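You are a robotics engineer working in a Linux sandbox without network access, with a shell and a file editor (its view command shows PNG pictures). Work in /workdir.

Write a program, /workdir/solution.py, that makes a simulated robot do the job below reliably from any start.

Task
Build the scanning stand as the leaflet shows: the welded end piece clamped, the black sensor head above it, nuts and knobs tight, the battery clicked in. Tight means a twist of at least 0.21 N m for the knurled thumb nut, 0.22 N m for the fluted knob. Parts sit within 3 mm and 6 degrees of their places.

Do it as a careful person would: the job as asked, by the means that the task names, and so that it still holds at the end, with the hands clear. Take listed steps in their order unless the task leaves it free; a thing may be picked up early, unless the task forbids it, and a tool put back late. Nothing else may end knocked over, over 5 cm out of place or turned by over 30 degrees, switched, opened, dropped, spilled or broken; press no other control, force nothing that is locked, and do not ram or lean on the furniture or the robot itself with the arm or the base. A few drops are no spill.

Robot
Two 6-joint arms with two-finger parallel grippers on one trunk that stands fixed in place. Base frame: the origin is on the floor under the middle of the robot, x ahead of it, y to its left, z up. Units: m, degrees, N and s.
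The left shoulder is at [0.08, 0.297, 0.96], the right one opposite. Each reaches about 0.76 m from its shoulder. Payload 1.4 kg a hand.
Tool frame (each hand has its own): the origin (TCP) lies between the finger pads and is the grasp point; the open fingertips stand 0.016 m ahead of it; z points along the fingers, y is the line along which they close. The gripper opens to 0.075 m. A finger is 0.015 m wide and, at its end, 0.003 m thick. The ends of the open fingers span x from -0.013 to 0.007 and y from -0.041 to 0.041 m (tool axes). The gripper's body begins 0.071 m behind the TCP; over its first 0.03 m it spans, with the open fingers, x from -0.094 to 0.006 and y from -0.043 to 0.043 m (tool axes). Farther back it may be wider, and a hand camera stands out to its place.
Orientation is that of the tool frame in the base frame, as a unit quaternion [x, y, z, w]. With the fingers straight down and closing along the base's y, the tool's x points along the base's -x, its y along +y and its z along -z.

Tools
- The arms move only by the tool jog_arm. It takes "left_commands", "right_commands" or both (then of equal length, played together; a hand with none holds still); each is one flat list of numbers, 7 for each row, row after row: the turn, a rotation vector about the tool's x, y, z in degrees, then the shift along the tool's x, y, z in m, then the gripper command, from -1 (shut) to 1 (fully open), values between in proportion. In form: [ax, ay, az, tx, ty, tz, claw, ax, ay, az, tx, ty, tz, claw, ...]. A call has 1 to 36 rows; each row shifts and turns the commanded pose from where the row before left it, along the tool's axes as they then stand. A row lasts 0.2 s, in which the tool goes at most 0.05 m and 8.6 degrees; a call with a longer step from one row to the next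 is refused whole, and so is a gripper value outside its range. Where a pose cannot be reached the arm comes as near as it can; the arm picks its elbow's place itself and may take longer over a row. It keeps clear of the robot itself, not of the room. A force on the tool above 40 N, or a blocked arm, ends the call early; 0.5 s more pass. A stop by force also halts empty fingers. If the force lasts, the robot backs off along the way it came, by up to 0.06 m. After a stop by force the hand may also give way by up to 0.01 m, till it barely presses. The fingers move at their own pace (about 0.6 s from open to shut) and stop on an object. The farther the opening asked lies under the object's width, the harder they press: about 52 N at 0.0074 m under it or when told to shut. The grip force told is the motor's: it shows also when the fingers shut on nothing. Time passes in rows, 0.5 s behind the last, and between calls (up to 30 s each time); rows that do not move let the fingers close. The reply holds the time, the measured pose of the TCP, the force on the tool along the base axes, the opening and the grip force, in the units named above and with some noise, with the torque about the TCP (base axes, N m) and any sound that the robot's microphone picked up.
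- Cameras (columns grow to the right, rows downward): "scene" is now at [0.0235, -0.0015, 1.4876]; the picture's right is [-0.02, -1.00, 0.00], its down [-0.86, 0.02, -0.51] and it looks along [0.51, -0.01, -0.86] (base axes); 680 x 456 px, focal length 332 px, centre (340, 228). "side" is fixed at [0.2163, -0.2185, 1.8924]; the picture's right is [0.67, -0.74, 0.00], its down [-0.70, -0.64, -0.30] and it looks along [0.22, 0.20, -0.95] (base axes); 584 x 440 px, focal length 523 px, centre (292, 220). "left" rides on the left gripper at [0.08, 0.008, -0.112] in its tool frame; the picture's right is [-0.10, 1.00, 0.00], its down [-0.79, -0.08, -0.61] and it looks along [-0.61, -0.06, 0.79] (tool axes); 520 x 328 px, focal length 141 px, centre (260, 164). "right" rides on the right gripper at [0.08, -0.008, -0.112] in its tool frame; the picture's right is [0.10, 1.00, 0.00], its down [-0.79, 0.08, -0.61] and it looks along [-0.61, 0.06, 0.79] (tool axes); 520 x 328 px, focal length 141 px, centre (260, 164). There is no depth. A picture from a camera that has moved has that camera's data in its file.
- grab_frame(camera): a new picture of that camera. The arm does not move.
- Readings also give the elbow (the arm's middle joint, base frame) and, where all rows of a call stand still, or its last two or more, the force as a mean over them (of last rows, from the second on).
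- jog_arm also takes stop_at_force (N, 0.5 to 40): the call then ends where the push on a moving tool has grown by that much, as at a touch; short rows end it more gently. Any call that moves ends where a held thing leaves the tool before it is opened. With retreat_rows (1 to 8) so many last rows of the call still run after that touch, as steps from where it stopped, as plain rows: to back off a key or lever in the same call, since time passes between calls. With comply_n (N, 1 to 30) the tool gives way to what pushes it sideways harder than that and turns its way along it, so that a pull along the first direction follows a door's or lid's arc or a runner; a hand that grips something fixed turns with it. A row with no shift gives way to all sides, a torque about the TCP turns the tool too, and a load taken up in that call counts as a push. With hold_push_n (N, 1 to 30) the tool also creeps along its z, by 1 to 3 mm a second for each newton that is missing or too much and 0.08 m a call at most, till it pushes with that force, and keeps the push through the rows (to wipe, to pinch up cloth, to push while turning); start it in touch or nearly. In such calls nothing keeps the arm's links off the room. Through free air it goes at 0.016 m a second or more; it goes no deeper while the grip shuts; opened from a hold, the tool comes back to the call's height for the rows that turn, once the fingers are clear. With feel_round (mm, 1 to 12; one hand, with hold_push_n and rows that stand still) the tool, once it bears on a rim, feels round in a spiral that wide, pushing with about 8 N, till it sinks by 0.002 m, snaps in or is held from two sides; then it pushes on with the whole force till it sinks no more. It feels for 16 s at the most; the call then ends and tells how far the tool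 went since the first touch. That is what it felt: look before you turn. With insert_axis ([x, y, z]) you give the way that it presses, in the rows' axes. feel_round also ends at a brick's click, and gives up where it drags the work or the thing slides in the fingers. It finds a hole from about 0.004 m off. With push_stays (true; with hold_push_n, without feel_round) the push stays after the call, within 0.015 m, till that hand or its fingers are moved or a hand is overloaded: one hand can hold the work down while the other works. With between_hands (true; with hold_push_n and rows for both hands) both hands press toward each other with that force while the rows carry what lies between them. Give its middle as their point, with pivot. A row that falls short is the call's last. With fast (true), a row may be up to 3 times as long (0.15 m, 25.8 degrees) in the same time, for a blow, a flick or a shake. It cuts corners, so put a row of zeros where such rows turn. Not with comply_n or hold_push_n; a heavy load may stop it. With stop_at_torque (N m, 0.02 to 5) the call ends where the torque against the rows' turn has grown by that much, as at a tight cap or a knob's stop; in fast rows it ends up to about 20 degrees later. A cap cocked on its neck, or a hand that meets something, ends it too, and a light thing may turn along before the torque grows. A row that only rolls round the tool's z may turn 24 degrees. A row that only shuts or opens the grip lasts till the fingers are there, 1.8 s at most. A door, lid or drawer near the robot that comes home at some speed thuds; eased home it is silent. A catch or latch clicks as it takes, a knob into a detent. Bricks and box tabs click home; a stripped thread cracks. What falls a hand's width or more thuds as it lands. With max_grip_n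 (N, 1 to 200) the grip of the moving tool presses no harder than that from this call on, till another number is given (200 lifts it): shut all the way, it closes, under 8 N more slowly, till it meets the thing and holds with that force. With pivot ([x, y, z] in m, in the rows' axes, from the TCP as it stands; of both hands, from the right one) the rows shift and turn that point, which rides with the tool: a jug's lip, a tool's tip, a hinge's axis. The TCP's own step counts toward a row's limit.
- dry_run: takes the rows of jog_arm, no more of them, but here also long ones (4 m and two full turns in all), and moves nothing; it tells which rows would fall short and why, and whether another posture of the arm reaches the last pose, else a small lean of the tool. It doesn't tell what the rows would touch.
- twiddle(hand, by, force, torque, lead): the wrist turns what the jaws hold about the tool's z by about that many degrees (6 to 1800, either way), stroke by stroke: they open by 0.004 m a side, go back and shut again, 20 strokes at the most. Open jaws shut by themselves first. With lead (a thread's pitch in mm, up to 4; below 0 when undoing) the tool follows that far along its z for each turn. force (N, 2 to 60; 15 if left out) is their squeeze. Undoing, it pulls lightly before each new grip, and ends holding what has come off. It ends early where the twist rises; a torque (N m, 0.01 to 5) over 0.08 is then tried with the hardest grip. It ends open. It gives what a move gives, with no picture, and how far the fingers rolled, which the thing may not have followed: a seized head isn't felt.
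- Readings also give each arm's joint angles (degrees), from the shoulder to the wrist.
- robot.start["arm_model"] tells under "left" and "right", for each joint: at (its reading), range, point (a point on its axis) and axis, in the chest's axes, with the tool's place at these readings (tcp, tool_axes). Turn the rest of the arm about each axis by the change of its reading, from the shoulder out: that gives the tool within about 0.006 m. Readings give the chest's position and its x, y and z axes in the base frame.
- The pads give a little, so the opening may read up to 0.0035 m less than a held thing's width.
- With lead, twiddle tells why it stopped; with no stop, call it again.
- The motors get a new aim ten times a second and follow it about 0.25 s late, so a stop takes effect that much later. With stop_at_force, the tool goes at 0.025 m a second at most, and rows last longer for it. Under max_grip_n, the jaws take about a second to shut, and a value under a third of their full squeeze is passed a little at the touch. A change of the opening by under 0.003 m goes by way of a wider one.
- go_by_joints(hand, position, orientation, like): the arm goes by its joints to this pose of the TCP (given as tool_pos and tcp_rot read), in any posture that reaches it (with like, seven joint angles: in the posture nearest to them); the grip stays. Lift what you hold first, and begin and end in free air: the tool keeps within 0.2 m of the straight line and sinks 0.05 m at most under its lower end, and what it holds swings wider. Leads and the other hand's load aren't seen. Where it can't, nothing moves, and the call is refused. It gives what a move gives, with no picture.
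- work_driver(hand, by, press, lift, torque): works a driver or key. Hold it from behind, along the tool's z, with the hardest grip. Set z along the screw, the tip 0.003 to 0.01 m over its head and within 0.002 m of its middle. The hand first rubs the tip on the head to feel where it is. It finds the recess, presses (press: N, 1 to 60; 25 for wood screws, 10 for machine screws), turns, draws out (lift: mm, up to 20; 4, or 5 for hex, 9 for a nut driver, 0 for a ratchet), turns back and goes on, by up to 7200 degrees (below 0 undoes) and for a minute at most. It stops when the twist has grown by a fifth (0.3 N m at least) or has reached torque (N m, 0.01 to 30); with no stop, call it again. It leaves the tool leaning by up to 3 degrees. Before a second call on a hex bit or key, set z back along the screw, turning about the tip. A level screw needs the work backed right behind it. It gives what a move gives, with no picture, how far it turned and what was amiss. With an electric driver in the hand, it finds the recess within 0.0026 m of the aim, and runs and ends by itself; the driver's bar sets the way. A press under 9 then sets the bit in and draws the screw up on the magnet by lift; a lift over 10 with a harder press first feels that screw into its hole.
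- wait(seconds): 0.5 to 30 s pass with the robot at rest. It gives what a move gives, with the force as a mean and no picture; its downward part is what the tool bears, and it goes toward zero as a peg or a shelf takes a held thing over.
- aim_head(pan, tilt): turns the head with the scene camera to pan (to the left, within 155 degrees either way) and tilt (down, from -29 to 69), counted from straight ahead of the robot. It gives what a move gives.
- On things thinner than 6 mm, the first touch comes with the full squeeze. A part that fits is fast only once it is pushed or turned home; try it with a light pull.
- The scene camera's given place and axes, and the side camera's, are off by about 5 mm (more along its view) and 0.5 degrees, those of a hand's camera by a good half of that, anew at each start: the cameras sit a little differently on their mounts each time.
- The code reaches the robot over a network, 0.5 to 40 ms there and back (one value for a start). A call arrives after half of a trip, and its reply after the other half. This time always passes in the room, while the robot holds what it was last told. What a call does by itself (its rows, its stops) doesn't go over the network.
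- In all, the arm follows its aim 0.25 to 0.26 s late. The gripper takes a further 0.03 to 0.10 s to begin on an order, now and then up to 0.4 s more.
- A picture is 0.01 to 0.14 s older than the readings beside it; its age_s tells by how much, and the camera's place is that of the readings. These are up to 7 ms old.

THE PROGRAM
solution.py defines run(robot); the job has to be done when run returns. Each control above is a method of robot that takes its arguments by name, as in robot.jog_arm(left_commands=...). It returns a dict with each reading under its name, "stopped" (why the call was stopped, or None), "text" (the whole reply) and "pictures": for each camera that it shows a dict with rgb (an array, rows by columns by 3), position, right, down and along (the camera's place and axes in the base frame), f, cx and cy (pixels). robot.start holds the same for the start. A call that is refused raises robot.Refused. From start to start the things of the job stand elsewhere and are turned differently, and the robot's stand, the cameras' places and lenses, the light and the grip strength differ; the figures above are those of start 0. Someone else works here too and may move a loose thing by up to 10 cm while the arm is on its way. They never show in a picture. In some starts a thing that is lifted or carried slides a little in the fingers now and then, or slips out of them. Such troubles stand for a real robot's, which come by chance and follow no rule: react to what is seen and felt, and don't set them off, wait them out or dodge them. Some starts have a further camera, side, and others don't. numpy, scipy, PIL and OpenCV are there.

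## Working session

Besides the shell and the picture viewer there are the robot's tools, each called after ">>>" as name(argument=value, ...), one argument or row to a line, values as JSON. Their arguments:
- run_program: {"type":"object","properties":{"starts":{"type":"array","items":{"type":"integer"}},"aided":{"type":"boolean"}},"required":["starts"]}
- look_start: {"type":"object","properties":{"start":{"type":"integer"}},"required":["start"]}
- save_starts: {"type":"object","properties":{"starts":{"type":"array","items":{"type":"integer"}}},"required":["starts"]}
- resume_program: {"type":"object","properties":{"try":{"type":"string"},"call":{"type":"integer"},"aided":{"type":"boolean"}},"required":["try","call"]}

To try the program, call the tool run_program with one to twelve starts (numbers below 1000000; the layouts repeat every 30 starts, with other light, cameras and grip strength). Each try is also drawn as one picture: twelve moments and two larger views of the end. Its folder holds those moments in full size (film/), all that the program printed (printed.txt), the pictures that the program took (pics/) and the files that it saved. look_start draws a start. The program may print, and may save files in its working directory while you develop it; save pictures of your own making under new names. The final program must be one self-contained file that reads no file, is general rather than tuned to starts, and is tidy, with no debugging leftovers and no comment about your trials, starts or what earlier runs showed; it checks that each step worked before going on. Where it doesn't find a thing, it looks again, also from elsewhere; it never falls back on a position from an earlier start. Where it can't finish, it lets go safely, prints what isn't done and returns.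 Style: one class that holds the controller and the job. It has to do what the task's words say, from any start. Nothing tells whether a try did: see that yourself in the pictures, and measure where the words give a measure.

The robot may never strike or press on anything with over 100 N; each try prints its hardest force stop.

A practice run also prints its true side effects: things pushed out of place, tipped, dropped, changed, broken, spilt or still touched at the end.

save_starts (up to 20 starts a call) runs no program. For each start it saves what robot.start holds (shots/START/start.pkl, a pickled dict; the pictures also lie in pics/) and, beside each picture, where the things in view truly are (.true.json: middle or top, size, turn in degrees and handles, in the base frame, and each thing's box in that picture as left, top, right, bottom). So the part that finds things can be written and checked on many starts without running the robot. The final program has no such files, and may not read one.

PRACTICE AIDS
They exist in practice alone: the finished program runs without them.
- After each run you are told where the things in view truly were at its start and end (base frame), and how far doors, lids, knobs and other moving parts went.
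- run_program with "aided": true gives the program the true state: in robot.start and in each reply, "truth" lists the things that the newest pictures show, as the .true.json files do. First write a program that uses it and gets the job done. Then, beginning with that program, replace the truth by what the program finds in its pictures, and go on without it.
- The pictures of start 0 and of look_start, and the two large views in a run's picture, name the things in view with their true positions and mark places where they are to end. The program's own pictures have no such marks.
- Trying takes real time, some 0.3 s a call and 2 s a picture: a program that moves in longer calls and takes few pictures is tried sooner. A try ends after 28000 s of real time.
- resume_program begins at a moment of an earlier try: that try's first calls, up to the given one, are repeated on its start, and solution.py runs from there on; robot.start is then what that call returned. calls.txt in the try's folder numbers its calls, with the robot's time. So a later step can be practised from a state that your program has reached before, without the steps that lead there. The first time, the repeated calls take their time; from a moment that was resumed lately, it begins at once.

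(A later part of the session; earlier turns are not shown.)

>>> run_program(
  starts=[30,32,34,35,36,37,44,46,48,52,53,56],
  aided=true,
)

```text
start 30: the program ran to its end; ended at 2985 s after 1838 calls; force stops 0; side effects: none; picture: runs/031_start30/film.png
truly, at the start (base frame, m): rest button middle [0.553, 0.239, 0.754], turned 57.0 degrees; rest button middle [0.263, -0.014, 0.754], turned -134.0 degrees; rest button middle [0.499, 0.181, 0.754], turned -120.0 degrees; locating pin middle [0.342, 0.189, 0.761], turned -50.0 degrees; locating pin middle [0.634, 0.236, 0.761], turned -163.0 degrees; reference target middle [0.515, 0.303, 0.768], turned 177.0 degrees; reference target middle [0.308, 0.289, 0.768], turned -28.0 degrees; welded end piece middle [0.46, -0.42, 0.761], turned 52.0 degrees; strap clamp middle [0.463, 0.375, 0.754], turned -90.0 degrees; strap clamp middle [0.778, 0.313, 0.746], turned 55.0 degrees; square post middle [0.595, 0.35, 0.83], turned -90.0 degrees; square post middle [0.595, 0.286, 0.83], turned -90.0 degrees; sensor bridge middle [0.326, 0.0, 0.762], turned -90.0 degrees; black sensor head middle [0.333, -0.239, 0.78], turned 9.0 degrees; knurled thumb nut middle [0.321, 0.444, 0.748], turned 137.0 degrees; knurled thumb nut middle [0.701, 0.436, 0.748], turned -40.0 degrees
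truly, at the end (base frame, m): rest button middle [0.509, 0.05, 0.762], turned 7.0 degrees; rest button middle [0.455, 0.0, 0.762], turned -110.0 degrees; rest button middle [0.509, -0.05, 0.762], turned -75.0 degrees; locating pin middle [0.455, -0.05, 0.768], turned 91.0 degrees; locating pin middle [0.455, 0.05, 0.768], turned -172.0 degrees; reference target middle [0.544, -0.1, 0.776], turned 45.0 degrees; reference target middle [0.42, 0.1, 0.776], turned -31.0 degrees; welded end piece middle [0.482, 0.0, 0.797], turned -90.0 degrees; strap clamp middle [0.481, -0.081, 0.775], turned -90.0 degrees; strap clamp middle [0.481, 0.081, 0.775], turned 87.0 degrees; square post middle [0.482, -0.148, 0.848], turned 179.0 degrees; square post middle [0.482, 0.148, 0.848], turned -1.0 degrees; sensor bridge middle [0.482, -0.001, 0.922], turned -90.0 degrees; black sensor head middle [0.482, -0.001, 0.94], turned 90.0 degrees; knurled thumb nut middle [0.482, -0.084, 0.797], turned -117.0 degrees; knurled thumb nut middle [0.482, 0.084, 0.797], turned 148.0 degrees
Mishap: the strap clamp is not where it was.
Mishap: the knurled thumb nut does not go into its seat.
Mishap: the knurled thumb nut slipped out of the fingers.
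Mishap: the fluted knob does not go into its seat.

start 32: the program ran to its end; ended at 2367 s after 1387 calls; force stops 0; side effects: none; picture: runs/031_start32/film.png
truly, at the start (base frame, m): rest button middle [0.557, 0.266, 0.754], turned 165.0 degrees; rest button middle [0.54, 0.325, 0.754], turned -145.0 degrees; rest button middle [0.435, 0.497, 0.754], turned -26.0 degrees; locating pin middle [0.517, 0.279, 0.761], turned -84.0 degrees; locating pin middle [0.408, 0.536, 0.761], turned -94.0 degrees; reference target middle [0.448, 0.235, 0.768], turned -110.0 degrees; reference target middle [0.63, 0.235, 0.768], turned 139.0 degrees; welded end piece middle [0.4, -0.193, 0.761], turned 22.0 degrees; strap clamp middle [0.369, 0.526, 0.746], turned -104.0 degrees; strap clamp middle [0.527, 0.464, 0.754], turned 93.0 degrees; square post middle [0.595, 0.4, 0.83], turned -90.0 degrees; square post middle [0.595, 0.336, 0.83], turned -90.0 degrees; sensor bridge middle [0.32, 0.102, 0.762], turned 104.0 degrees; black sensor head middle [0.595, -0.035, 0.78], turned -141.0 degrees; knurled thumb nut middle [0.402, 0.582, 0.748], turned -2.0 degrees; knurled thumb nut middle [0.706, 0.383, 0.748], turned -160.0 degrees
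truly, at the end (base frame, m): rest button middle [0.509, 0.0, 0.762], turned 159.0 degrees; rest button middle [0.509, 0.1, 0.762], turned -159.0 degrees; rest button middle [0.455, 0.05, 0.762], turned 178.0 degrees; locating pin middle [0.455, 0.0, 0.768], turned -173.0 degrees; locating pin middle [0.455, 0.1, 0.768], turned -124.0 degrees; reference target middle [0.42, 0.15, 0.776], turned 7.0 degrees; reference target middle [0.544, -0.05, 0.776], turned 155.0 degrees; welded end piece middle [0.481, 0.05, 0.797], turned -90.0 degrees; strap clamp middle [0.481, 0.131, 0.775], turned 90.0 degrees; strap clamp middle [0.483, -0.031, 0.775], turned -91.0 degrees; square post middle [0.482, 0.198, 0.848], turned 178.0 degrees; square post middle [0.482, -0.098, 0.848], turned -91.0 degrees; sensor bridge middle [0.482, 0.049, 0.922], turned -90.0 degrees; black sensor head middle [0.482, 0.049, 0.94], turned -89.0 degrees; knurled thumb nut middle [0.482, 0.134, 0.797], turned -102.0 degrees; knurled thumb nut middle [0.482, -0.034, 0.797], turned 167.0 degrees
Mishap: the knurled thumb nut does not go into its seat.

start 34: the program ran to its end; ended at 1099 s after 572 calls; force stops 0; side effects: none; picture: runs/031_start34/film.png
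truly, at the start (base frame, m): rest button middle [0.373, 0.277, 0.754], turned -63.0 degrees; rest button middle [0.269, 0.492, 0.754], turned 139.0 degrees; rest button middle [0.272, 0.115, 0.754], turned 56.0 degrees; locating pin middle [0.28, 0.232, 0.761], turned -67.0 degrees; locating pin middle [0.512, 0.561, 0.761], turned 64.0 degrees; reference target middle [0.332, 0.215, 0.768], turned -69.0 degrees; reference target middle [0.517, 0.515, 0.768], turned 101.0 degrees; welded end piece middle [0.382, -0.203, 0.761], turned 2.0 degrees; strap clamp middle [0.463, 0.475, 0.754], turned -90.0 degrees; strap clamp middle [0.673, 0.46, 0.746], turned -100.0 degrees; square post middle [0.595, 0.45, 0.83], turned -90.0 degrees; square post middle [0.595, 0.386, 0.83], turned -90.0 degrees; sensor bridge middle [0.61, 0.087, 0.748], turned 87.0 degrees; black sensor head middle [0.526, -0.181, 0.78], turned 85.0 degrees; knurled thumb nut middle [0.456, 0.338, 0.748], turned 76.0 degrees; knurled thumb nut middle [0.495, 0.406, 0.748], turned 104.0 degrees
truly, at the end (base frame, m): rest button middle [0.509, 0.15, 0.762], turned -1.0 degrees; rest button middle [0.455, 0.1, 0.762], turned 22.0 degrees; rest button middle [0.509, 0.05, 0.762], turned -168.0 degrees; locating pin middle [0.455, 0.05, 0.768], turned 81.0 degrees; locating pin middle [0.455, 0.15, 0.768], turned -104.0 degrees; reference target middle [0.332, 0.215, 0.768], turned -69.0 degrees; reference target middle [0.517, 0.515, 0.768], turned 101.0 degrees; welded end piece middle [0.482, 0.1, 0.797], turned -90.0 degrees; strap clamp middle [0.482, 0.019, 0.776], turned -90.0 degrees; strap clamp middle [0.643, 0.467, 0.751], turned -116.0 degrees; square post middle [0.595, 0.45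, 0.83], turned -90.0 degrees; square post middle [0.595, 0.386, 0.83], turned -90.0 degrees; sensor bridge middle [0.61, 0.087, 0.748], turned 87.0 degrees; black sensor head middle [0.526, -0.181, 0.78], turned 85.0 degrees; knurled thumb nut middle [0.456, 0.338, 0.748], turned 76.0 degrees; knurled thumb nut middle [0.495, 0.406, 0.748], turned 104.0 degrees
Mishap: the strap clamp is not where it was.
Mishap: the strap clamp is not where it was.
Mishap: the strap clamp is not where it was.
Mishap: the strap clamp is not where it was.
Mishap: attempt to get argmax of an empty sequence.
Mishap: attempt to get argmax of an empty sequence.
Mishap: attempt to get argmax of an empty sequence.
Mishap: attempt to get argmax of an empty sequence.
Mishap: attempt to get argmax of an empty sequence.
Mishap: attempt to get argmax of an empty sequence.
Not done: strap clamp 2 is not fitted.
Not done: knurled thumb nut 1 is not fitted.
Not done: knurled thumb nut 2 is not fitted.
Not done: reference target 1 is not fitted.
Not done: reference target 2 is not fitted.
Not done: square post 1 is not fitted.
Not done: square post 2 is not fitted.
Not done: sensor bridge 1 is not fitted.
Not done: fluted knob 1 is not fitted.
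Not done: fluted knob 2 is not fitted.
Not done: black sensor head 1 is not fitted.
Not done: battery 1 is not fitted.

start 35: the program ran to its end; ended at 1084 s after 600 calls; force stops 0; side effects: none; picture: runs/031_start35/film.png
truly, at the start (base frame, m): rest button middle [0.458, 0.471, 0.754], turned -81.0 degrees; rest button middle [0.476, 0.26, 0.754], turned -81.0 degrees; rest button middle [0.612, 0.118, 0.754], turned 138.0 degrees; locating pin middle [0.27, 0.289, 0.761], turned 39.0 degrees; locating pin middle [0.488, 0.307, 0.761], turned 98.0 degrees; reference target middle [0.499, 0.217, 0.768], turned -77.0 degrees; reference target middle [0.286, 0.237, 0.768], turned 16.0 degrees; welded end piece middle [0.708, -0.361, 0.761], turned -68.0 degrees; strap clamp middle [0.463, 0.375, 0.754], turned -90.0 degrees; strap clamp middle [0.683, 0.309, 0.746], turned 122.0 degrees; square post middle [0.595, 0.35, 0.83], turned -90.0 degrees; square post middle [0.595, 0.286, 0.83], turned -90.0 degrees; sensor bridge middle [0.318, -0.016, 0.762], turned 93.0 degrees; black sensor head middle [0.375, -0.245, 0.78], turned -155.0 degrees; knurled thumb nut middle [0.398, 0.479, 0.748], turned 91.0 degrees; knurled thumb nut middle [0.624, -0.002, 0.748], turned -144.0 degrees
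truly, at the end (base frame, m): rest button middle [0.455, 0.0, 0.762], turned -78.0 degrees; rest button middle [0.509, 0.05, 0.762], turned 74.0 degrees; rest button middle [0.509, -0.05, 0.762], turned 121.0 degrees; locating pin middle [0.455, 0.05, 0.768], turned -146.0 degrees; locating pin middle [0.455, -0.05, 0.768], turned 138.0 degrees; reference target middle [0.48, 0.224, 0.75], turned -105.0 degrees; reference target middle [0.286, 0.237, 0.768], turned 16.0 degrees; welded end piece middle [0.482, 0.0, 0.797], turned -90.0 degrees; strap clamp middle [0.463, 0.375, 0.754], turned -90.0 degrees; strap clamp middle [0.613, 0.232, 0.751], turned 128.0 degrees; square post middle [0.595, 0.35, 0.83], turned -90.0 degrees; square post middle [0.595, 0.286, 0.83], turned -90.0 degrees; sensor bridge middle [0.318, -0.016, 0.762], turned 93.0 degrees; black sensor head middle [0.375, -0.245, 0.78], turned -155.0 degrees; knurled thumb nut middle [0.398, 0.479, 0.748], turned 91.0 degrees; knurled thumb nut middle [0.624, -0.002, 0.748], turned -144.0 degrees
Mishap: the rest button slipped out of the fingers.
Mishap: the welded end piece slipped out of the fingers.
Mishap: the welded end piece slipped out of the fingers.
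Mishap: the strap clamp is not where it was.
Mishap: attempt to get argmax of an empty sequence.
Mishap: attempt to get argmax of an empty sequence.
Mishap: attempt to get argmax of an empty sequence.
Mishap: attempt to get argmax of an empty sequence.
Mishap: attempt to get argmax of an empty sequence.
Mishap: attempt to get argmax of an empty sequence.
Mishap: attempt to get argmax of an empty sequence.
Mishap: attempt to get argmax of an empty sequence.
Mishap: the strap clamp is not between the fingers.
Not done: strap clamp 1 is not fitted.
Not done: strap clamp 2 is not fitted.
Not done: knurled thumb nut 1 is not fitted.
Not done: knurled thumb nut 2 is not fitted.
Not done: reference target 1 is not fitted.
Not done: reference target 2 is not fitted.
Not done: square post 1 is not fitted.
Not done: square post 2 is not fitted.
Not done: sensor bridge 1 is not fitted.
Not done: fluted knob 1 is not fitted.
Not done: fluted knob 2 is not fitted.
Not done: black sensor head 1 is not fitted.
Not done: battery 1 is not fitted.

start 36: the program ran to its end; ended at 3743 s after 1976 calls; force stops 0; side effects: none; picture: runs/031_start36/film.png
truly, at the start (base frame, m): rest button middle [0.288, 0.389, 0.754], turned -98.0 degrees; rest button middle [0.479, 0.135, 0.754], turned 153.0 degrees; rest button middle [0.776, 0.193, 0.754], turned -60.0 degrees; locating pin middle [0.277, 0.196, 0.761], turned 97.0 degrees; locating pin middle [0.607, 0.358, 0.761], turned 14.0 degrees; reference target middle [0.278, 0.24, 0.768], turned -66.0 degrees; reference target middle [0.654, 0.094, 0.768], turned 91.0 degrees; welded end piece middle [0.469, -0.487, 0.761], turned 144.0 degrees; strap clamp middle [0.333, 0.333, 0.746], turned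 -177.0 degrees; strap clamp middle [0.656, 0.03, 0.746], turned -84.0 degrees; square post middle [0.595, 0.25, 0.83], turned -90.0 degrees; square post middle [0.595, 0.186, 0.83], turned -90.0 degrees; sensor bridge middle [0.326, -0.1, 0.762], turned -90.0 degrees; black sensor head middle [0.463, -0.313, 0.78], turned -84.0 degrees; knurled thumb nut middle [0.279, 0.135, 0.748], turned 140.0 degrees; knurled thumb nut middle [0.651, 0.157, 0.748], turned 167.0 degrees
truly, at the end (base frame, m): rest button middle [0.509, -0.15, 0.762], turned 33.0 degrees; rest button middle [0.509, -0.05, 0.762], turned -61.0 degrees; locating pin middle [0.455, -0.15, 0.768], turned -71.0 degrees; locating pin middle [0.455, -0.05, 0.768], turned -31.0 degrees; reference target middle [0.278, 0.24, 0.768], turned -66.0 degrees; reference target middle [0.663, 0.309, 0.768], turned 60.0 degrees; welded end piece middle [0.482, -0.1, 0.797], turned -90.0 degrees; strap clamp middle [0.483, -0.019, 0.776], turned 93.0 degrees; strap clamp middle [0.481, -0.181, 0.775], turned -90.0 degrees; square post middle [0.52, 0.447, 0.826], turned -22.0 degrees; square post middle [0.4, 0.445, 0.826], turned -22.0 degrees; sensor bridge middle [0.326, -0.1, 0.762], turned -90.0 degrees; black sensor head middle [0.463, -0.313, 0.78], turned -84.0 degrees; knurled thumb nut middle [0.482, -0.184, 0.797], turned 125.0 degrees; knurled thumb nut middle [0.482, -0.016, 0.798], turned -43.0 degrees; fluted knob middle [0.582, -0.348, 0.751], turned 28.0 degrees
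Mishap: the rest button is not where it was.
Mishap: the rest button is not where it was.
Mishap: the knurled thumb nut is not on its stud.
Mishap: a knurled thumb nut is nowhere to be seen.
Mishap: a knurled thumb nut is nowhere to be seen.
Mishap: a knurled thumb nut is nowhere to be seen.
Mishap: a knurled thumb nut is nowhere to be seen.
Mishap: a knurled thumb nut is nowhere to be seen.
Mishap: a knurled thumb nut is nowhere to be seen.
Mishap: a knurled thumb nut is nowhere to be seen.
Mishap: a knurled thumb nut is nowhere to be seen.

start 37: the program ran to its end; ended at 1919 s after 1085 calls; force stops 0; side effects: none; picture: runs/031_start37/film.png
truly, at the start (base frame, m): rest button middle [0.343, 0.551, 0.754], turned -56.0 degrees; rest button middle [0.548, 0.523, 0.754], turned 108.0 degrees; rest button middle [0.525, 0.48, 0.754], turned -114.0 degrees; locating pin middle [0.261, 0.442, 0.761], turned -34.0 degrees; locating pin middle [0.486, 0.377, 0.761], turned -150.0 degrees; reference target middle [0.298, 0.321, 0.768], turned -25.0 degrees; reference target middle [0.615, 0.207, 0.768], turned -111.0 degrees; welded end piece middle [0.349, -0.255, 0.761], turned -121.0 degrees; strap clamp middle [0.732, 0.459, 0.746], turned -153.0 degrees; strap clamp middle [0.656, 0.314, 0.746], turned -99.0 degrees; square post middle [0.595, 0.4, 0.83], turned -90.0 degrees; square post middle [0.595, 0.336, 0.83], turned -90.0 degrees; sensor bridge middle [0.326, 0.05, 0.762], turned -90.0 degrees; black sensor head middle [0.67, -0.229, 0.78], turned -111.0 degrees; knurled thumb nut middle [0.405, 0.487, 0.748], turned 66.0 degrees; knurled thumb nut middle [0.635, 0.152, 0.748], turned 136.0 degrees
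truly, at the end (base frame, m): rest button middle [0.455, 0.05, 0.762], turned -82.0 degrees; rest button middle [0.509, 0.1, 0.762], turned 140.0 degrees; rest button middle [0.509, 0.0, 0.762], turned -89.0 degrees; locating pin middle [0.455, 0.1, 0.768], turned -19.0 degrees; locating pin middle [0.455, 0.0, 0.768], turned 1.0 degrees; reference target middle [0.42, 0.15, 0.776], turned -60.0 degrees; reference target middle [0.544, -0.05, 0.776], turned -68.0 degrees; welded end piece middle [0.483, 0.05, 0.797], turned -90.0 degrees; strap clamp middle [0.481, 0.131, 0.775], turned 90.0 degrees; strap clamp middle [0.482, -0.03, 0.775], turned -89.0 degrees; square post middle [0.505, 0.606, 0.749], turned -22.0 degrees; square post middle [0.482, -0.098, 0.848], turned -90.0 degrees; sensor bridge middle [0.326, 0.05, 0.762], turned -90.0 degrees; black sensor head middle [0.67, -0.229, 0.78], turned -111.0 degrees; knurled thumb nut middle [0.482, 0.134, 0.797], turned 178.0 degrees; knurled thumb nut middle [0.482, -0.034, 0.797], turned 66.0 degrees
Mishap: the knurled thumb nut has been moved.
Mishap: the square post has been moved.
Mishap: the square post is not where it was.
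Mishap: the square post is not where it was.
Mishap: the square post is not where it was.
Mishap: the square post is not where it was.
Mishap: the square post is not where it was.
Mishap: no hand can get at the square post.
Mishap: no hand can get at the square post.
Mishap: no hand can get at the square post.
Mishap: no hand can get at the square post.
Not done: square post 2 is not fitted.
Not done: sensor bridge 1 is not fitted.
Not done: fluted knob 1 is not fitted.
Not done: fluted knob 2 is not fitted.
Not done: black sensor head 1 is not fitted.
Not done: battery 1 is not fitted.

start 44: the program ran to its end; ended at 3327 s after 1957 calls; force stops 0; side effects: ss post0 on the floor; picture: runs/031_start44/film.png
truly, at the start (base frame, m): rest button middle [0.303, 0.404, 0.754], turned -57.0 degrees; rest button middle [0.478, 0.301, 0.754], turned 11.0 degrees; rest button middle [0.727, 0.405, 0.754], turned 134.0 degrees; locating pin middle [0.604, 0.128, 0.761], turned -113.0 degrees; locating pin middle [0.344, 0.239, 0.761], turned 107.0 degrees; reference target middle [0.535, 0.32, 0.768], turned -138.0 degrees; reference target middle [0.6, 0.234, 0.768], turned 168.0 degrees; welded end piece middle [0.484, -0.309, 0.761], turned -98.0 degrees; strap clamp middle [0.447, 0.524, 0.746], turned -91.0 degrees; strap clamp middle [0.509, 0.451, 0.754], turned 108.0 degrees; square post middle [0.595, 0.4, 0.83], turned -90.0 degrees; square post middle [0.595, 0.336, 0.83], turned -90.0 degrees; sensor bridge middle [0.326, 0.05, 0.762], turned -90.0 degrees; black sensor head middle [0.478, -0.169, 0.78], turned -101.0 degrees; knurled thumb nut middle [0.274, 0.265, 0.748], turned 152.0 degrees; knurled thumb nut middle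 [0.552, 0.542, 0.748], turned 142.0 degrees
truly, at the end (base frame, m): rest button middle [0.509, 0.1, 0.762], turned 179.0 degrees; rest button middle [0.509, 0.0, 0.762], turned 69.0 degrees; rest button middle [0.455, 0.05, 0.762], turned -56.0 degrees; locating pin middle [0.455, 0.0, 0.768], turned 157.0 degrees; reference target middle [0.42, 0.15, 0.776], turned -30.0 degrees; reference target middle [0.544, -0.05, 0.776], turned 170.0 degrees; welded end piece middle [0.482, 0.05, 0.797], turned -90.0 degrees; strap clamp middle [0.482, 0.131, 0.775], turned 90.0 degrees; strap clamp middle [0.481, -0.032, 0.775], turned -90.0 degrees; square post middle [0.0, 0.551, 0.009], turned -132.0 degrees; square post middle [0.482, -0.098, 0.848], turned -90.0 degrees; sensor bridge middle [0.326, 0.05, 0.762], turned -90.0 degrees; black sensor head middle [0.478, -0.169, 0.78], turned -101.0 degrees; knurled thumb nut middle [0.482, -0.034, 0.797], turned -30.0 degrees; knurled thumb nut middle [0.482, 0.134, 0.797], turned 48.0 degrees; fluted knob middle [0.651, -0.153, 0.751], turned 135.0 degrees
Mishap: the rest button is not where it was.
Mishap: the left arm does not reach so far.
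Mishap: the rest button does not go into its seat.
Mishap: the square post is not where it was.
Mishap: the square post is not where it was.
Mishap: a square post is nowhere to be seen.
Mishap: the square post is not where it was.
Mishap: the square post is not where it was.
Mishap: the square post is not where it was.
Mishap: the square post is not where it was.
Mishap: a square post is nowhere to be seen.
Mishap: no hand can get at the square post.
Mishap: the square post is not where it was.
Not done: square post 2 is not fitted.
Not done: sensor bridge 1 is not fitted.
Not done: fluted knob 1 is not fitted.
Not done: fluted knob 2 is not fitted.
Not done: black sensor head 1 is not fitted.
Not done: battery 1 is not fitted.

start 46: the program ran to its end; ended at 2392 s after 1543 calls; force stops 0; side effects: none; picture: runs/031_start46/film.png
truly, at the start (base frame, m): rest button middle [0.725, 0.264, 0.754], turned -170.0 degrees; rest button middle [0.269, 0.073, 0.754], turned 22.0 degrees; rest button middle [0.323, 0.454, 0.754], turned 66.0 degrees; locating pin middle [0.457, 0.237, 0.761], turned 60.0 degrees; locating pin middle [0.299, 0.196, 0.761], turned -154.0 degrees; reference target middle [0.677, 0.226, 0.768], turned 36.0 degrees; reference target middle [0.272, 0.246, 0.768], turned -133.0 degrees; welded end piece middle [0.397, -0.286, 0.761], turned -154.0 degrees; strap clamp middle [0.463, 0.375, 0.754], turned -90.0 degrees; strap clamp middle [0.517, 0.375, 0.754], turned -90.0 degrees; square post middle [0.595, 0.35, 0.83], turned -90.0 degrees; square post middle [0.595, 0.286, 0.83], turned -90.0 degrees; sensor bridge middle [0.326, 0.0, 0.762], turned -90.0 degrees; black sensor head middle [0.798, -0.332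, 0.78], turned 32.0 degrees; knurled thumb nut middle [0.386, 0.519, 0.748], turned -11.0 degrees; knurled thumb nut middle [0.626, 0.227, 0.748], turned -67.0 degrees
truly, at the end (base frame, m): rest button middle [0.509, 0.05, 0.762], turned -143.0 degrees; rest button middle [0.509, -0.05, 0.762], turned 115.0 degrees; rest button middle [0.455, 0.0, 0.762], turned 112.0 degrees; locating pin middle [0.455, -0.05, 0.768], turned -79.0 degrees; locating pin middle [0.455, 0.05, 0.768], turned 74.0 degrees; reference target middle [0.544, -0.1, 0.776], turned -22.0 degrees; reference target middle [0.42, 0.1, 0.776], turned -119.0 degrees; welded end piece middle [0.482, 0.0, 0.797], turned -90.0 degrees; strap clamp middle [0.481, -0.081, 0.775], turned -89.0 degrees; strap clamp middle [0.481, 0.081, 0.775], turned 89.0 degrees; square post middle [0.482, 0.148, 0.848], turned -90.0 degrees; square post middle [0.482, -0.148, 0.848], turned 179.0 degrees; sensor bridge middle [0.482, 0.0, 0.922], turned -90.0 degrees; black sensor head middle [0.798, -0.332, 0.78], turned 32.0 degrees; knurled thumb nut middle [0.482, 0.084, 0.797], turned 58.0 degrees; knurled thumb nut middle [0.482, -0.084, 0.797], turned -149.0 degrees
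Mishap: the strap clamp is not between the fingers.
Mishap: the strap clamp is not between the fingers.
Mishap: the sensor bridge does not sit in its place.
Mishap: the sensor bridge does not sit in its place.
Mishap: the sensor bridge does not go into its seat.
Mishap: the right arm was stopped in row 36 (right hand): the arm was blocked; the commanded pose is now the measured one.
Mishap: the right arm fell short of its way.
Mishap: the right arm fell short of its way.
Mishap: the right arm fell short of its way.
Mishap: the right arm fell short of its way.
Mishap: the right arm fell short of its way.
Mishap: the right arm fell short of its way.
Mishap: the right arm fell short of its way.
Mishap: the right arm fell short of its way.
Mishap: the right arm fell short of its way.
Mishap: the right arm fell short of its way.
Mishap: the right arm fell short of its way.
Mishap: the right arm fell short of its way.
Not done: fluted knob 2 is not fitted.
Not done: black sensor head 1 is not fitted.
Not done: battery 1 is not fitted.

start 48: the program ran to its end; ended at 2997 s after 1729 calls; force stops 0; side effects: none; picture: runs/031_start48/film.png
truly, at the start (base frame, m): rest button middle [0.331, 0.312, 0.754], turned 177.0 degrees; rest button middle [0.553, 0.384, 0.754], turned 7.0 degrees; rest button middle [0.464, 0.441, 0.754], turned -44.0 degrees; locating pin middle [0.526, 0.461, 0.761], turned 8.0 degrees; locating pin middle [0.575, 0.221, 0.761], turned -78.0 degrees; reference target middle [0.408, 0.423, 0.768], turned 48.0 degrees; reference target middle [0.646, 0.352, 0.768], turned -73.0 degrees; welded end piece middle [0.389, -0.396, 0.761], turned 19.0 degrees; strap clamp middle [0.51, 0.241, 0.746], turned -152.0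 degrees; strap clamp middle [0.579, 0.289, 0.746], turned 175.0 degrees; square post middle [0.645, 0.3, 0.83], turned -90.0 degrees; square post middle [0.645, 0.236, 0.83], turned -90.0 degrees; sensor bridge middle [0.376, -0.05, 0.762], turned -90.0 degrees; black sensor head middle [0.422, -0.271, 0.78], turned -18.0 degrees; knurled thumb nut middle [0.318, 0.105, 0.748], turned 159.0 degrees; knurled thumb nut middle [0.683, 0.019, 0.748], turned -168.0 degrees
truly, at the end (base frame, m): rest button middle [0.559, -0.1, 0.762], turned -166.0 degrees; rest button middle [0.559, 0.0, 0.762], turned -102.0 degrees; rest button middle [0.505, -0.05, 0.762], turned -67.0 degrees; locating pin middle [0.505, 0.0, 0.768], turned -110.0 degrees; locating pin middle [0.505, -0.1, 0.768], turned -138.0 degrees; reference target middle [0.47, 0.05, 0.776], turned 168.0 degrees; reference target middle [0.594, -0.15, 0.776], turned -57.0 degrees; welded end piece middle [0.532, -0.05, 0.797], turned -90.0 degrees; strap clamp middle [0.531, -0.131, 0.775], turned -88.0 degrees; strap clamp middle [0.532, 0.031, 0.775], turned 90.0 degrees; square post middle [0.532, 0.098, 0.848], turned -92.0 degrees; square post middle [0.532, -0.198, 0.848], turned -91.0 degrees; sensor bridge middle [0.532, -0.051, 0.922], turned -90.0 degrees; black sensor head middle [0.532, -0.051, 0.94], turned 91.0 degrees; knurled thumb nut middle [0.532, 0.034, 0.797], turned 117.0 degrees; knurled thumb nut middle [0.532, -0.134, 0.797], turned 75.0 degrees
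Mishap: the rest button has been moved.
Mishap: the strap clamp slipped out of the fingers.
Mishap: the knurled thumb nut is not where it was.
Mishap: the knurled thumb nut slipped out of the fingers.
Mishap: the right arm does not reach so far.

start 52: the program ran to its end; ended at 3154 s after 1783 calls; force stops 0; side effects: none; picture: runs/031_start52/film.png
truly, at the start (base frame, m): rest button middle [0.335, 0.363, 0.754], turned 42.0 degrees; rest button middle [0.568, 0.22, 0.754], turned -21.0 degrees; rest button middle [0.434, 0.437, 0.754], turned -69.0 degrees; locating pin middle [0.666, 0.415, 0.761], turned -145.0 degrees; locating pin middle [0.486, 0.255, 0.761], turned -97.0 degrees; reference target middle [0.356, 0.2, 0.768], turned 94.0 degrees; reference target middle [0.471, 0.491, 0.768], turned 119.0 degrees; welded end piece middle [0.379, -0.266, 0.761], turned -90.0 degrees; strap clamp middle [0.513, 0.375, 0.754], turned -90.0 degrees; strap clamp middle [0.584, 0.376, 0.754], turned -75.0 degrees; square post middle [0.645, 0.35, 0.83], turned -90.0 degrees; square post middle [0.645, 0.286, 0.83], turned -90.0 degrees; sensor bridge middle [0.376, 0.0, 0.762], turned -90.0 degrees; black sensor head middle [0.508, -0.275, 0.78], turned -80.0 degrees; knurled thumb nut middle [0.345, 0.445, 0.748], turned -14.0 degrees; knurled thumb nut middle [0.654, 0.008, 0.748], turned 3.0 degrees
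truly, at the end (base frame, m): rest button middle [0.559, 0.05, 0.762], turned 89.0 degrees; rest button middle [0.559, -0.05, 0.762], turned 22.0 degrees; rest button middle [0.505, 0.0, 0.762], turned -31.0 degrees; locating pin middle [0.505, 0.05, 0.768], turned -88.0 degrees; locating pin middle [0.505, -0.05, 0.768], turned -31.0 degrees; reference target middle [0.594, -0.1, 0.776], turned 54.0 degrees; reference target middle [0.47, 0.1, 0.776], turned -91.0 degrees; welded end piece middle [0.533, 0.0, 0.797], turned -90.0 degrees; strap clamp middle [0.533, -0.082, 0.775], turned -92.0 degrees; strap clamp middle [0.532, 0.082, 0.775], turned 91.0 degrees; square post middle [0.532, 0.148, 0.848], turned -90.0 degrees; square post middle [0.532, -0.148, 0.848], turned -91.0 degrees; sensor bridge middle [0.532, 0.0, 0.922], turned -90.0 degrees; black sensor head middle [0.532, 0.0, 0.94], turned -91.0 degrees; knurled thumb nut middle [0.532, 0.084, 0.797], turned -166.0 degrees; knurled thumb nut middle [0.532, -0.084, 0.797], turned -107.0 degrees
Mishap: the knurled thumb nut is not where it was.
Mishap: the knurled thumb nut is not where it was.
Mishap: the knurled thumb nut is not where it was.
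Mishap: the sensor bridge does not go into its seat.

start 53: the program ran to its end; ended at 2808 s after 1650 calls; force stops 0; side effects: none; picture: runs/031_start53/film.png
truly, at the start (base frame, m): rest button middle [0.627, 0.506, 0.754], turned -111.0 degrees; rest button middle [0.673, 0.447, 0.754], turned 74.0 degrees; rest button middle [0.747, 0.321, 0.754], turned 25.0 degrees; locating pin middle [0.478, 0.261, 0.748], turned 4.0 degrees; locating pin middle [0.301, 0.327, 0.761], turned -104.0 degrees; reference target middle [0.529, 0.333, 0.768], turned 143.0 degrees; reference target middle [0.463, 0.359, 0.768], turned -150.0 degrees; welded end piece middle [0.346, -0.183, 0.761], turned 171.0 degrees; strap clamp middle [0.423, 0.272, 0.746], turned -122.0 degrees; strap clamp middle [0.543, 0.391, 0.746], turned 54.0 degrees; square post middle [0.595, 0.4, 0.83], turned -90.0 degrees; square post middle [0.595, 0.336, 0.83], turned -90.0 degrees; sensor bridge middle [0.326, 0.05, 0.762], turned -90.0 degrees; black sensor head middle [0.529, -0.311, 0.78], turned 18.0 degrees; knurled thumb nut middle [0.274, 0.489, 0.748], turned 68.0 degrees; knurled thumb nut middle [0.363, 0.518, 0.748], turned 125.0 degrees
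truly, at the end (base frame, m): rest button middle [0.455, 0.05, 0.762], turned 107.0 degrees; rest button middle [0.509, 0.1, 0.762], turned 141.0 degrees; rest button middle [0.509, 0.0, 0.762], turned 160.0 degrees; locating pin middle [0.455, 0.0, 0.768], turned -163.0 degrees; locating pin middle [0.455, 0.1, 0.768], turned -160.0 degrees; reference target middle [0.544, -0.05, 0.776], turned 114.0 degrees; reference target middle [0.42, 0.15, 0.776], turned -84.0 degrees; welded end piece middle [0.482, 0.05, 0.797], turned -90.0 degrees; strap clamp middle [0.482, -0.031, 0.775], turned -90.0 degrees; strap clamp middle [0.483, 0.131, 0.775], turned 90.0 degrees; square post middle [0.482, 0.198, 0.848], turned 178.0 degrees; square post middle [0.482, -0.098, 0.848], turned -91.0 degrees; sensor bridge middle [0.482, 0.05, 0.922], turned 90.0 degrees; black sensor head middle [0.482, 0.05, 0.94], turned 89.0 degrees; knurled thumb nut middle [0.482, -0.034, 0.797], turned 96.0 degrees; knurled thumb nut middle [0.482, 0.134, 0.797], turned -36.0 degrees
Mishap: the sensor bridge does not sit in its place.
Mishap: the sensor bridge does not sit in its place.

start 56: the program ran to its end; ended at 3555 s after 2086 calls; force stops 0; side effects: none; picture: runs/031_start56/film.png
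truly, at the start (base frame, m): rest button middle [0.722, 0.294, 0.754], turned -79.0 degrees; rest button middle [0.57, 0.107, 0.754], turned -165.0 degrees; rest button middle [0.519, 0.118, 0.754], turned 114.0 degrees; locating pin middle [0.43, 0.281, 0.761], turned -103.0 degrees; locating pin middle [0.54, 0.206, 0.761], turned -38.0 degrees; reference target middle [0.571, 0.309, 0.768], turned -16.0 degrees; reference target middle [0.741, 0.218, 0.768], turned 51.0 degrees; welded end piece middle [0.406, -0.473, 0.761], turned -8.0 degrees; strap clamp middle [0.463, 0.275, 0.754], turned -90.0 degrees; strap clamp middle [0.517, 0.275, 0.754], turned -90.0 degrees; square post middle [0.595, 0.25, 0.83], turned -90.0 degrees; square post middle [0.595, 0.186, 0.83], turned -90.0 degrees; sensor bridge middle [0.284, -0.043, 0.758], turned -90.0 degrees; black sensor head middle [0.81, -0.379, 0.78], turned 135.0 degrees; knurled thumb nut middle [0.487, 0.373, 0.748], turned 160.0 degrees; knurled thumb nut middle [0.558, 0.372, 0.748], turned -64.0 degrees
truly, at the end (base frame, m): rest button middle [0.455, -0.1, 0.762], turned -93.0 degrees; rest button middle [0.509, -0.15, 0.762], turned 174.0 degrees; rest button middle [0.509, -0.05, 0.762], turned -178.0 degrees; locating pin middle [0.455, -0.05, 0.768], turned -144.0 degrees; locating pin middle [0.455, -0.15, 0.768], turned -57.0 degrees; reference target middle [0.42, 0.0, 0.776], turned -95.0 degrees; reference target middle [0.544, -0.2, 0.776], turned -100.0 degrees; welded end piece middle [0.482, -0.1, 0.797], turned -90.0 degrees; strap clamp middle [0.483, -0.019, 0.775], turned 94.0 degrees; strap clamp middle [0.482, -0.181, 0.775], turned -90.0 degrees; square post middle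 [0.494, 0.125, 0.778], turned -90.0 degrees; square post middle [0.482, -0.248, 0.848], turned -90.0 degrees; sensor bridge middle [0.284, -0.043, 0.758], turned -90.0 degrees; black sensor head middle [0.81, -0.379, 0.78], turned 135.0 degrees; knurled thumb nut middle [0.482, -0.184, 0.797], turned 9.0 degrees; knurled thumb nut middle [0.482, -0.016, 0.797], turned -106.0 degrees
Mishap: the welded end piece is not between the fingers.
Mishap: the square post is not where it was.
Mishap: a square post is nowhere to be seen.
Mishap: a square post is nowhere to be seen.
Mishap: a square post is nowhere to be seen.
Mishap: the square post is not where it was.
Mishap: the square post is not where it was.
Mishap: no hand can get at the square post.
```

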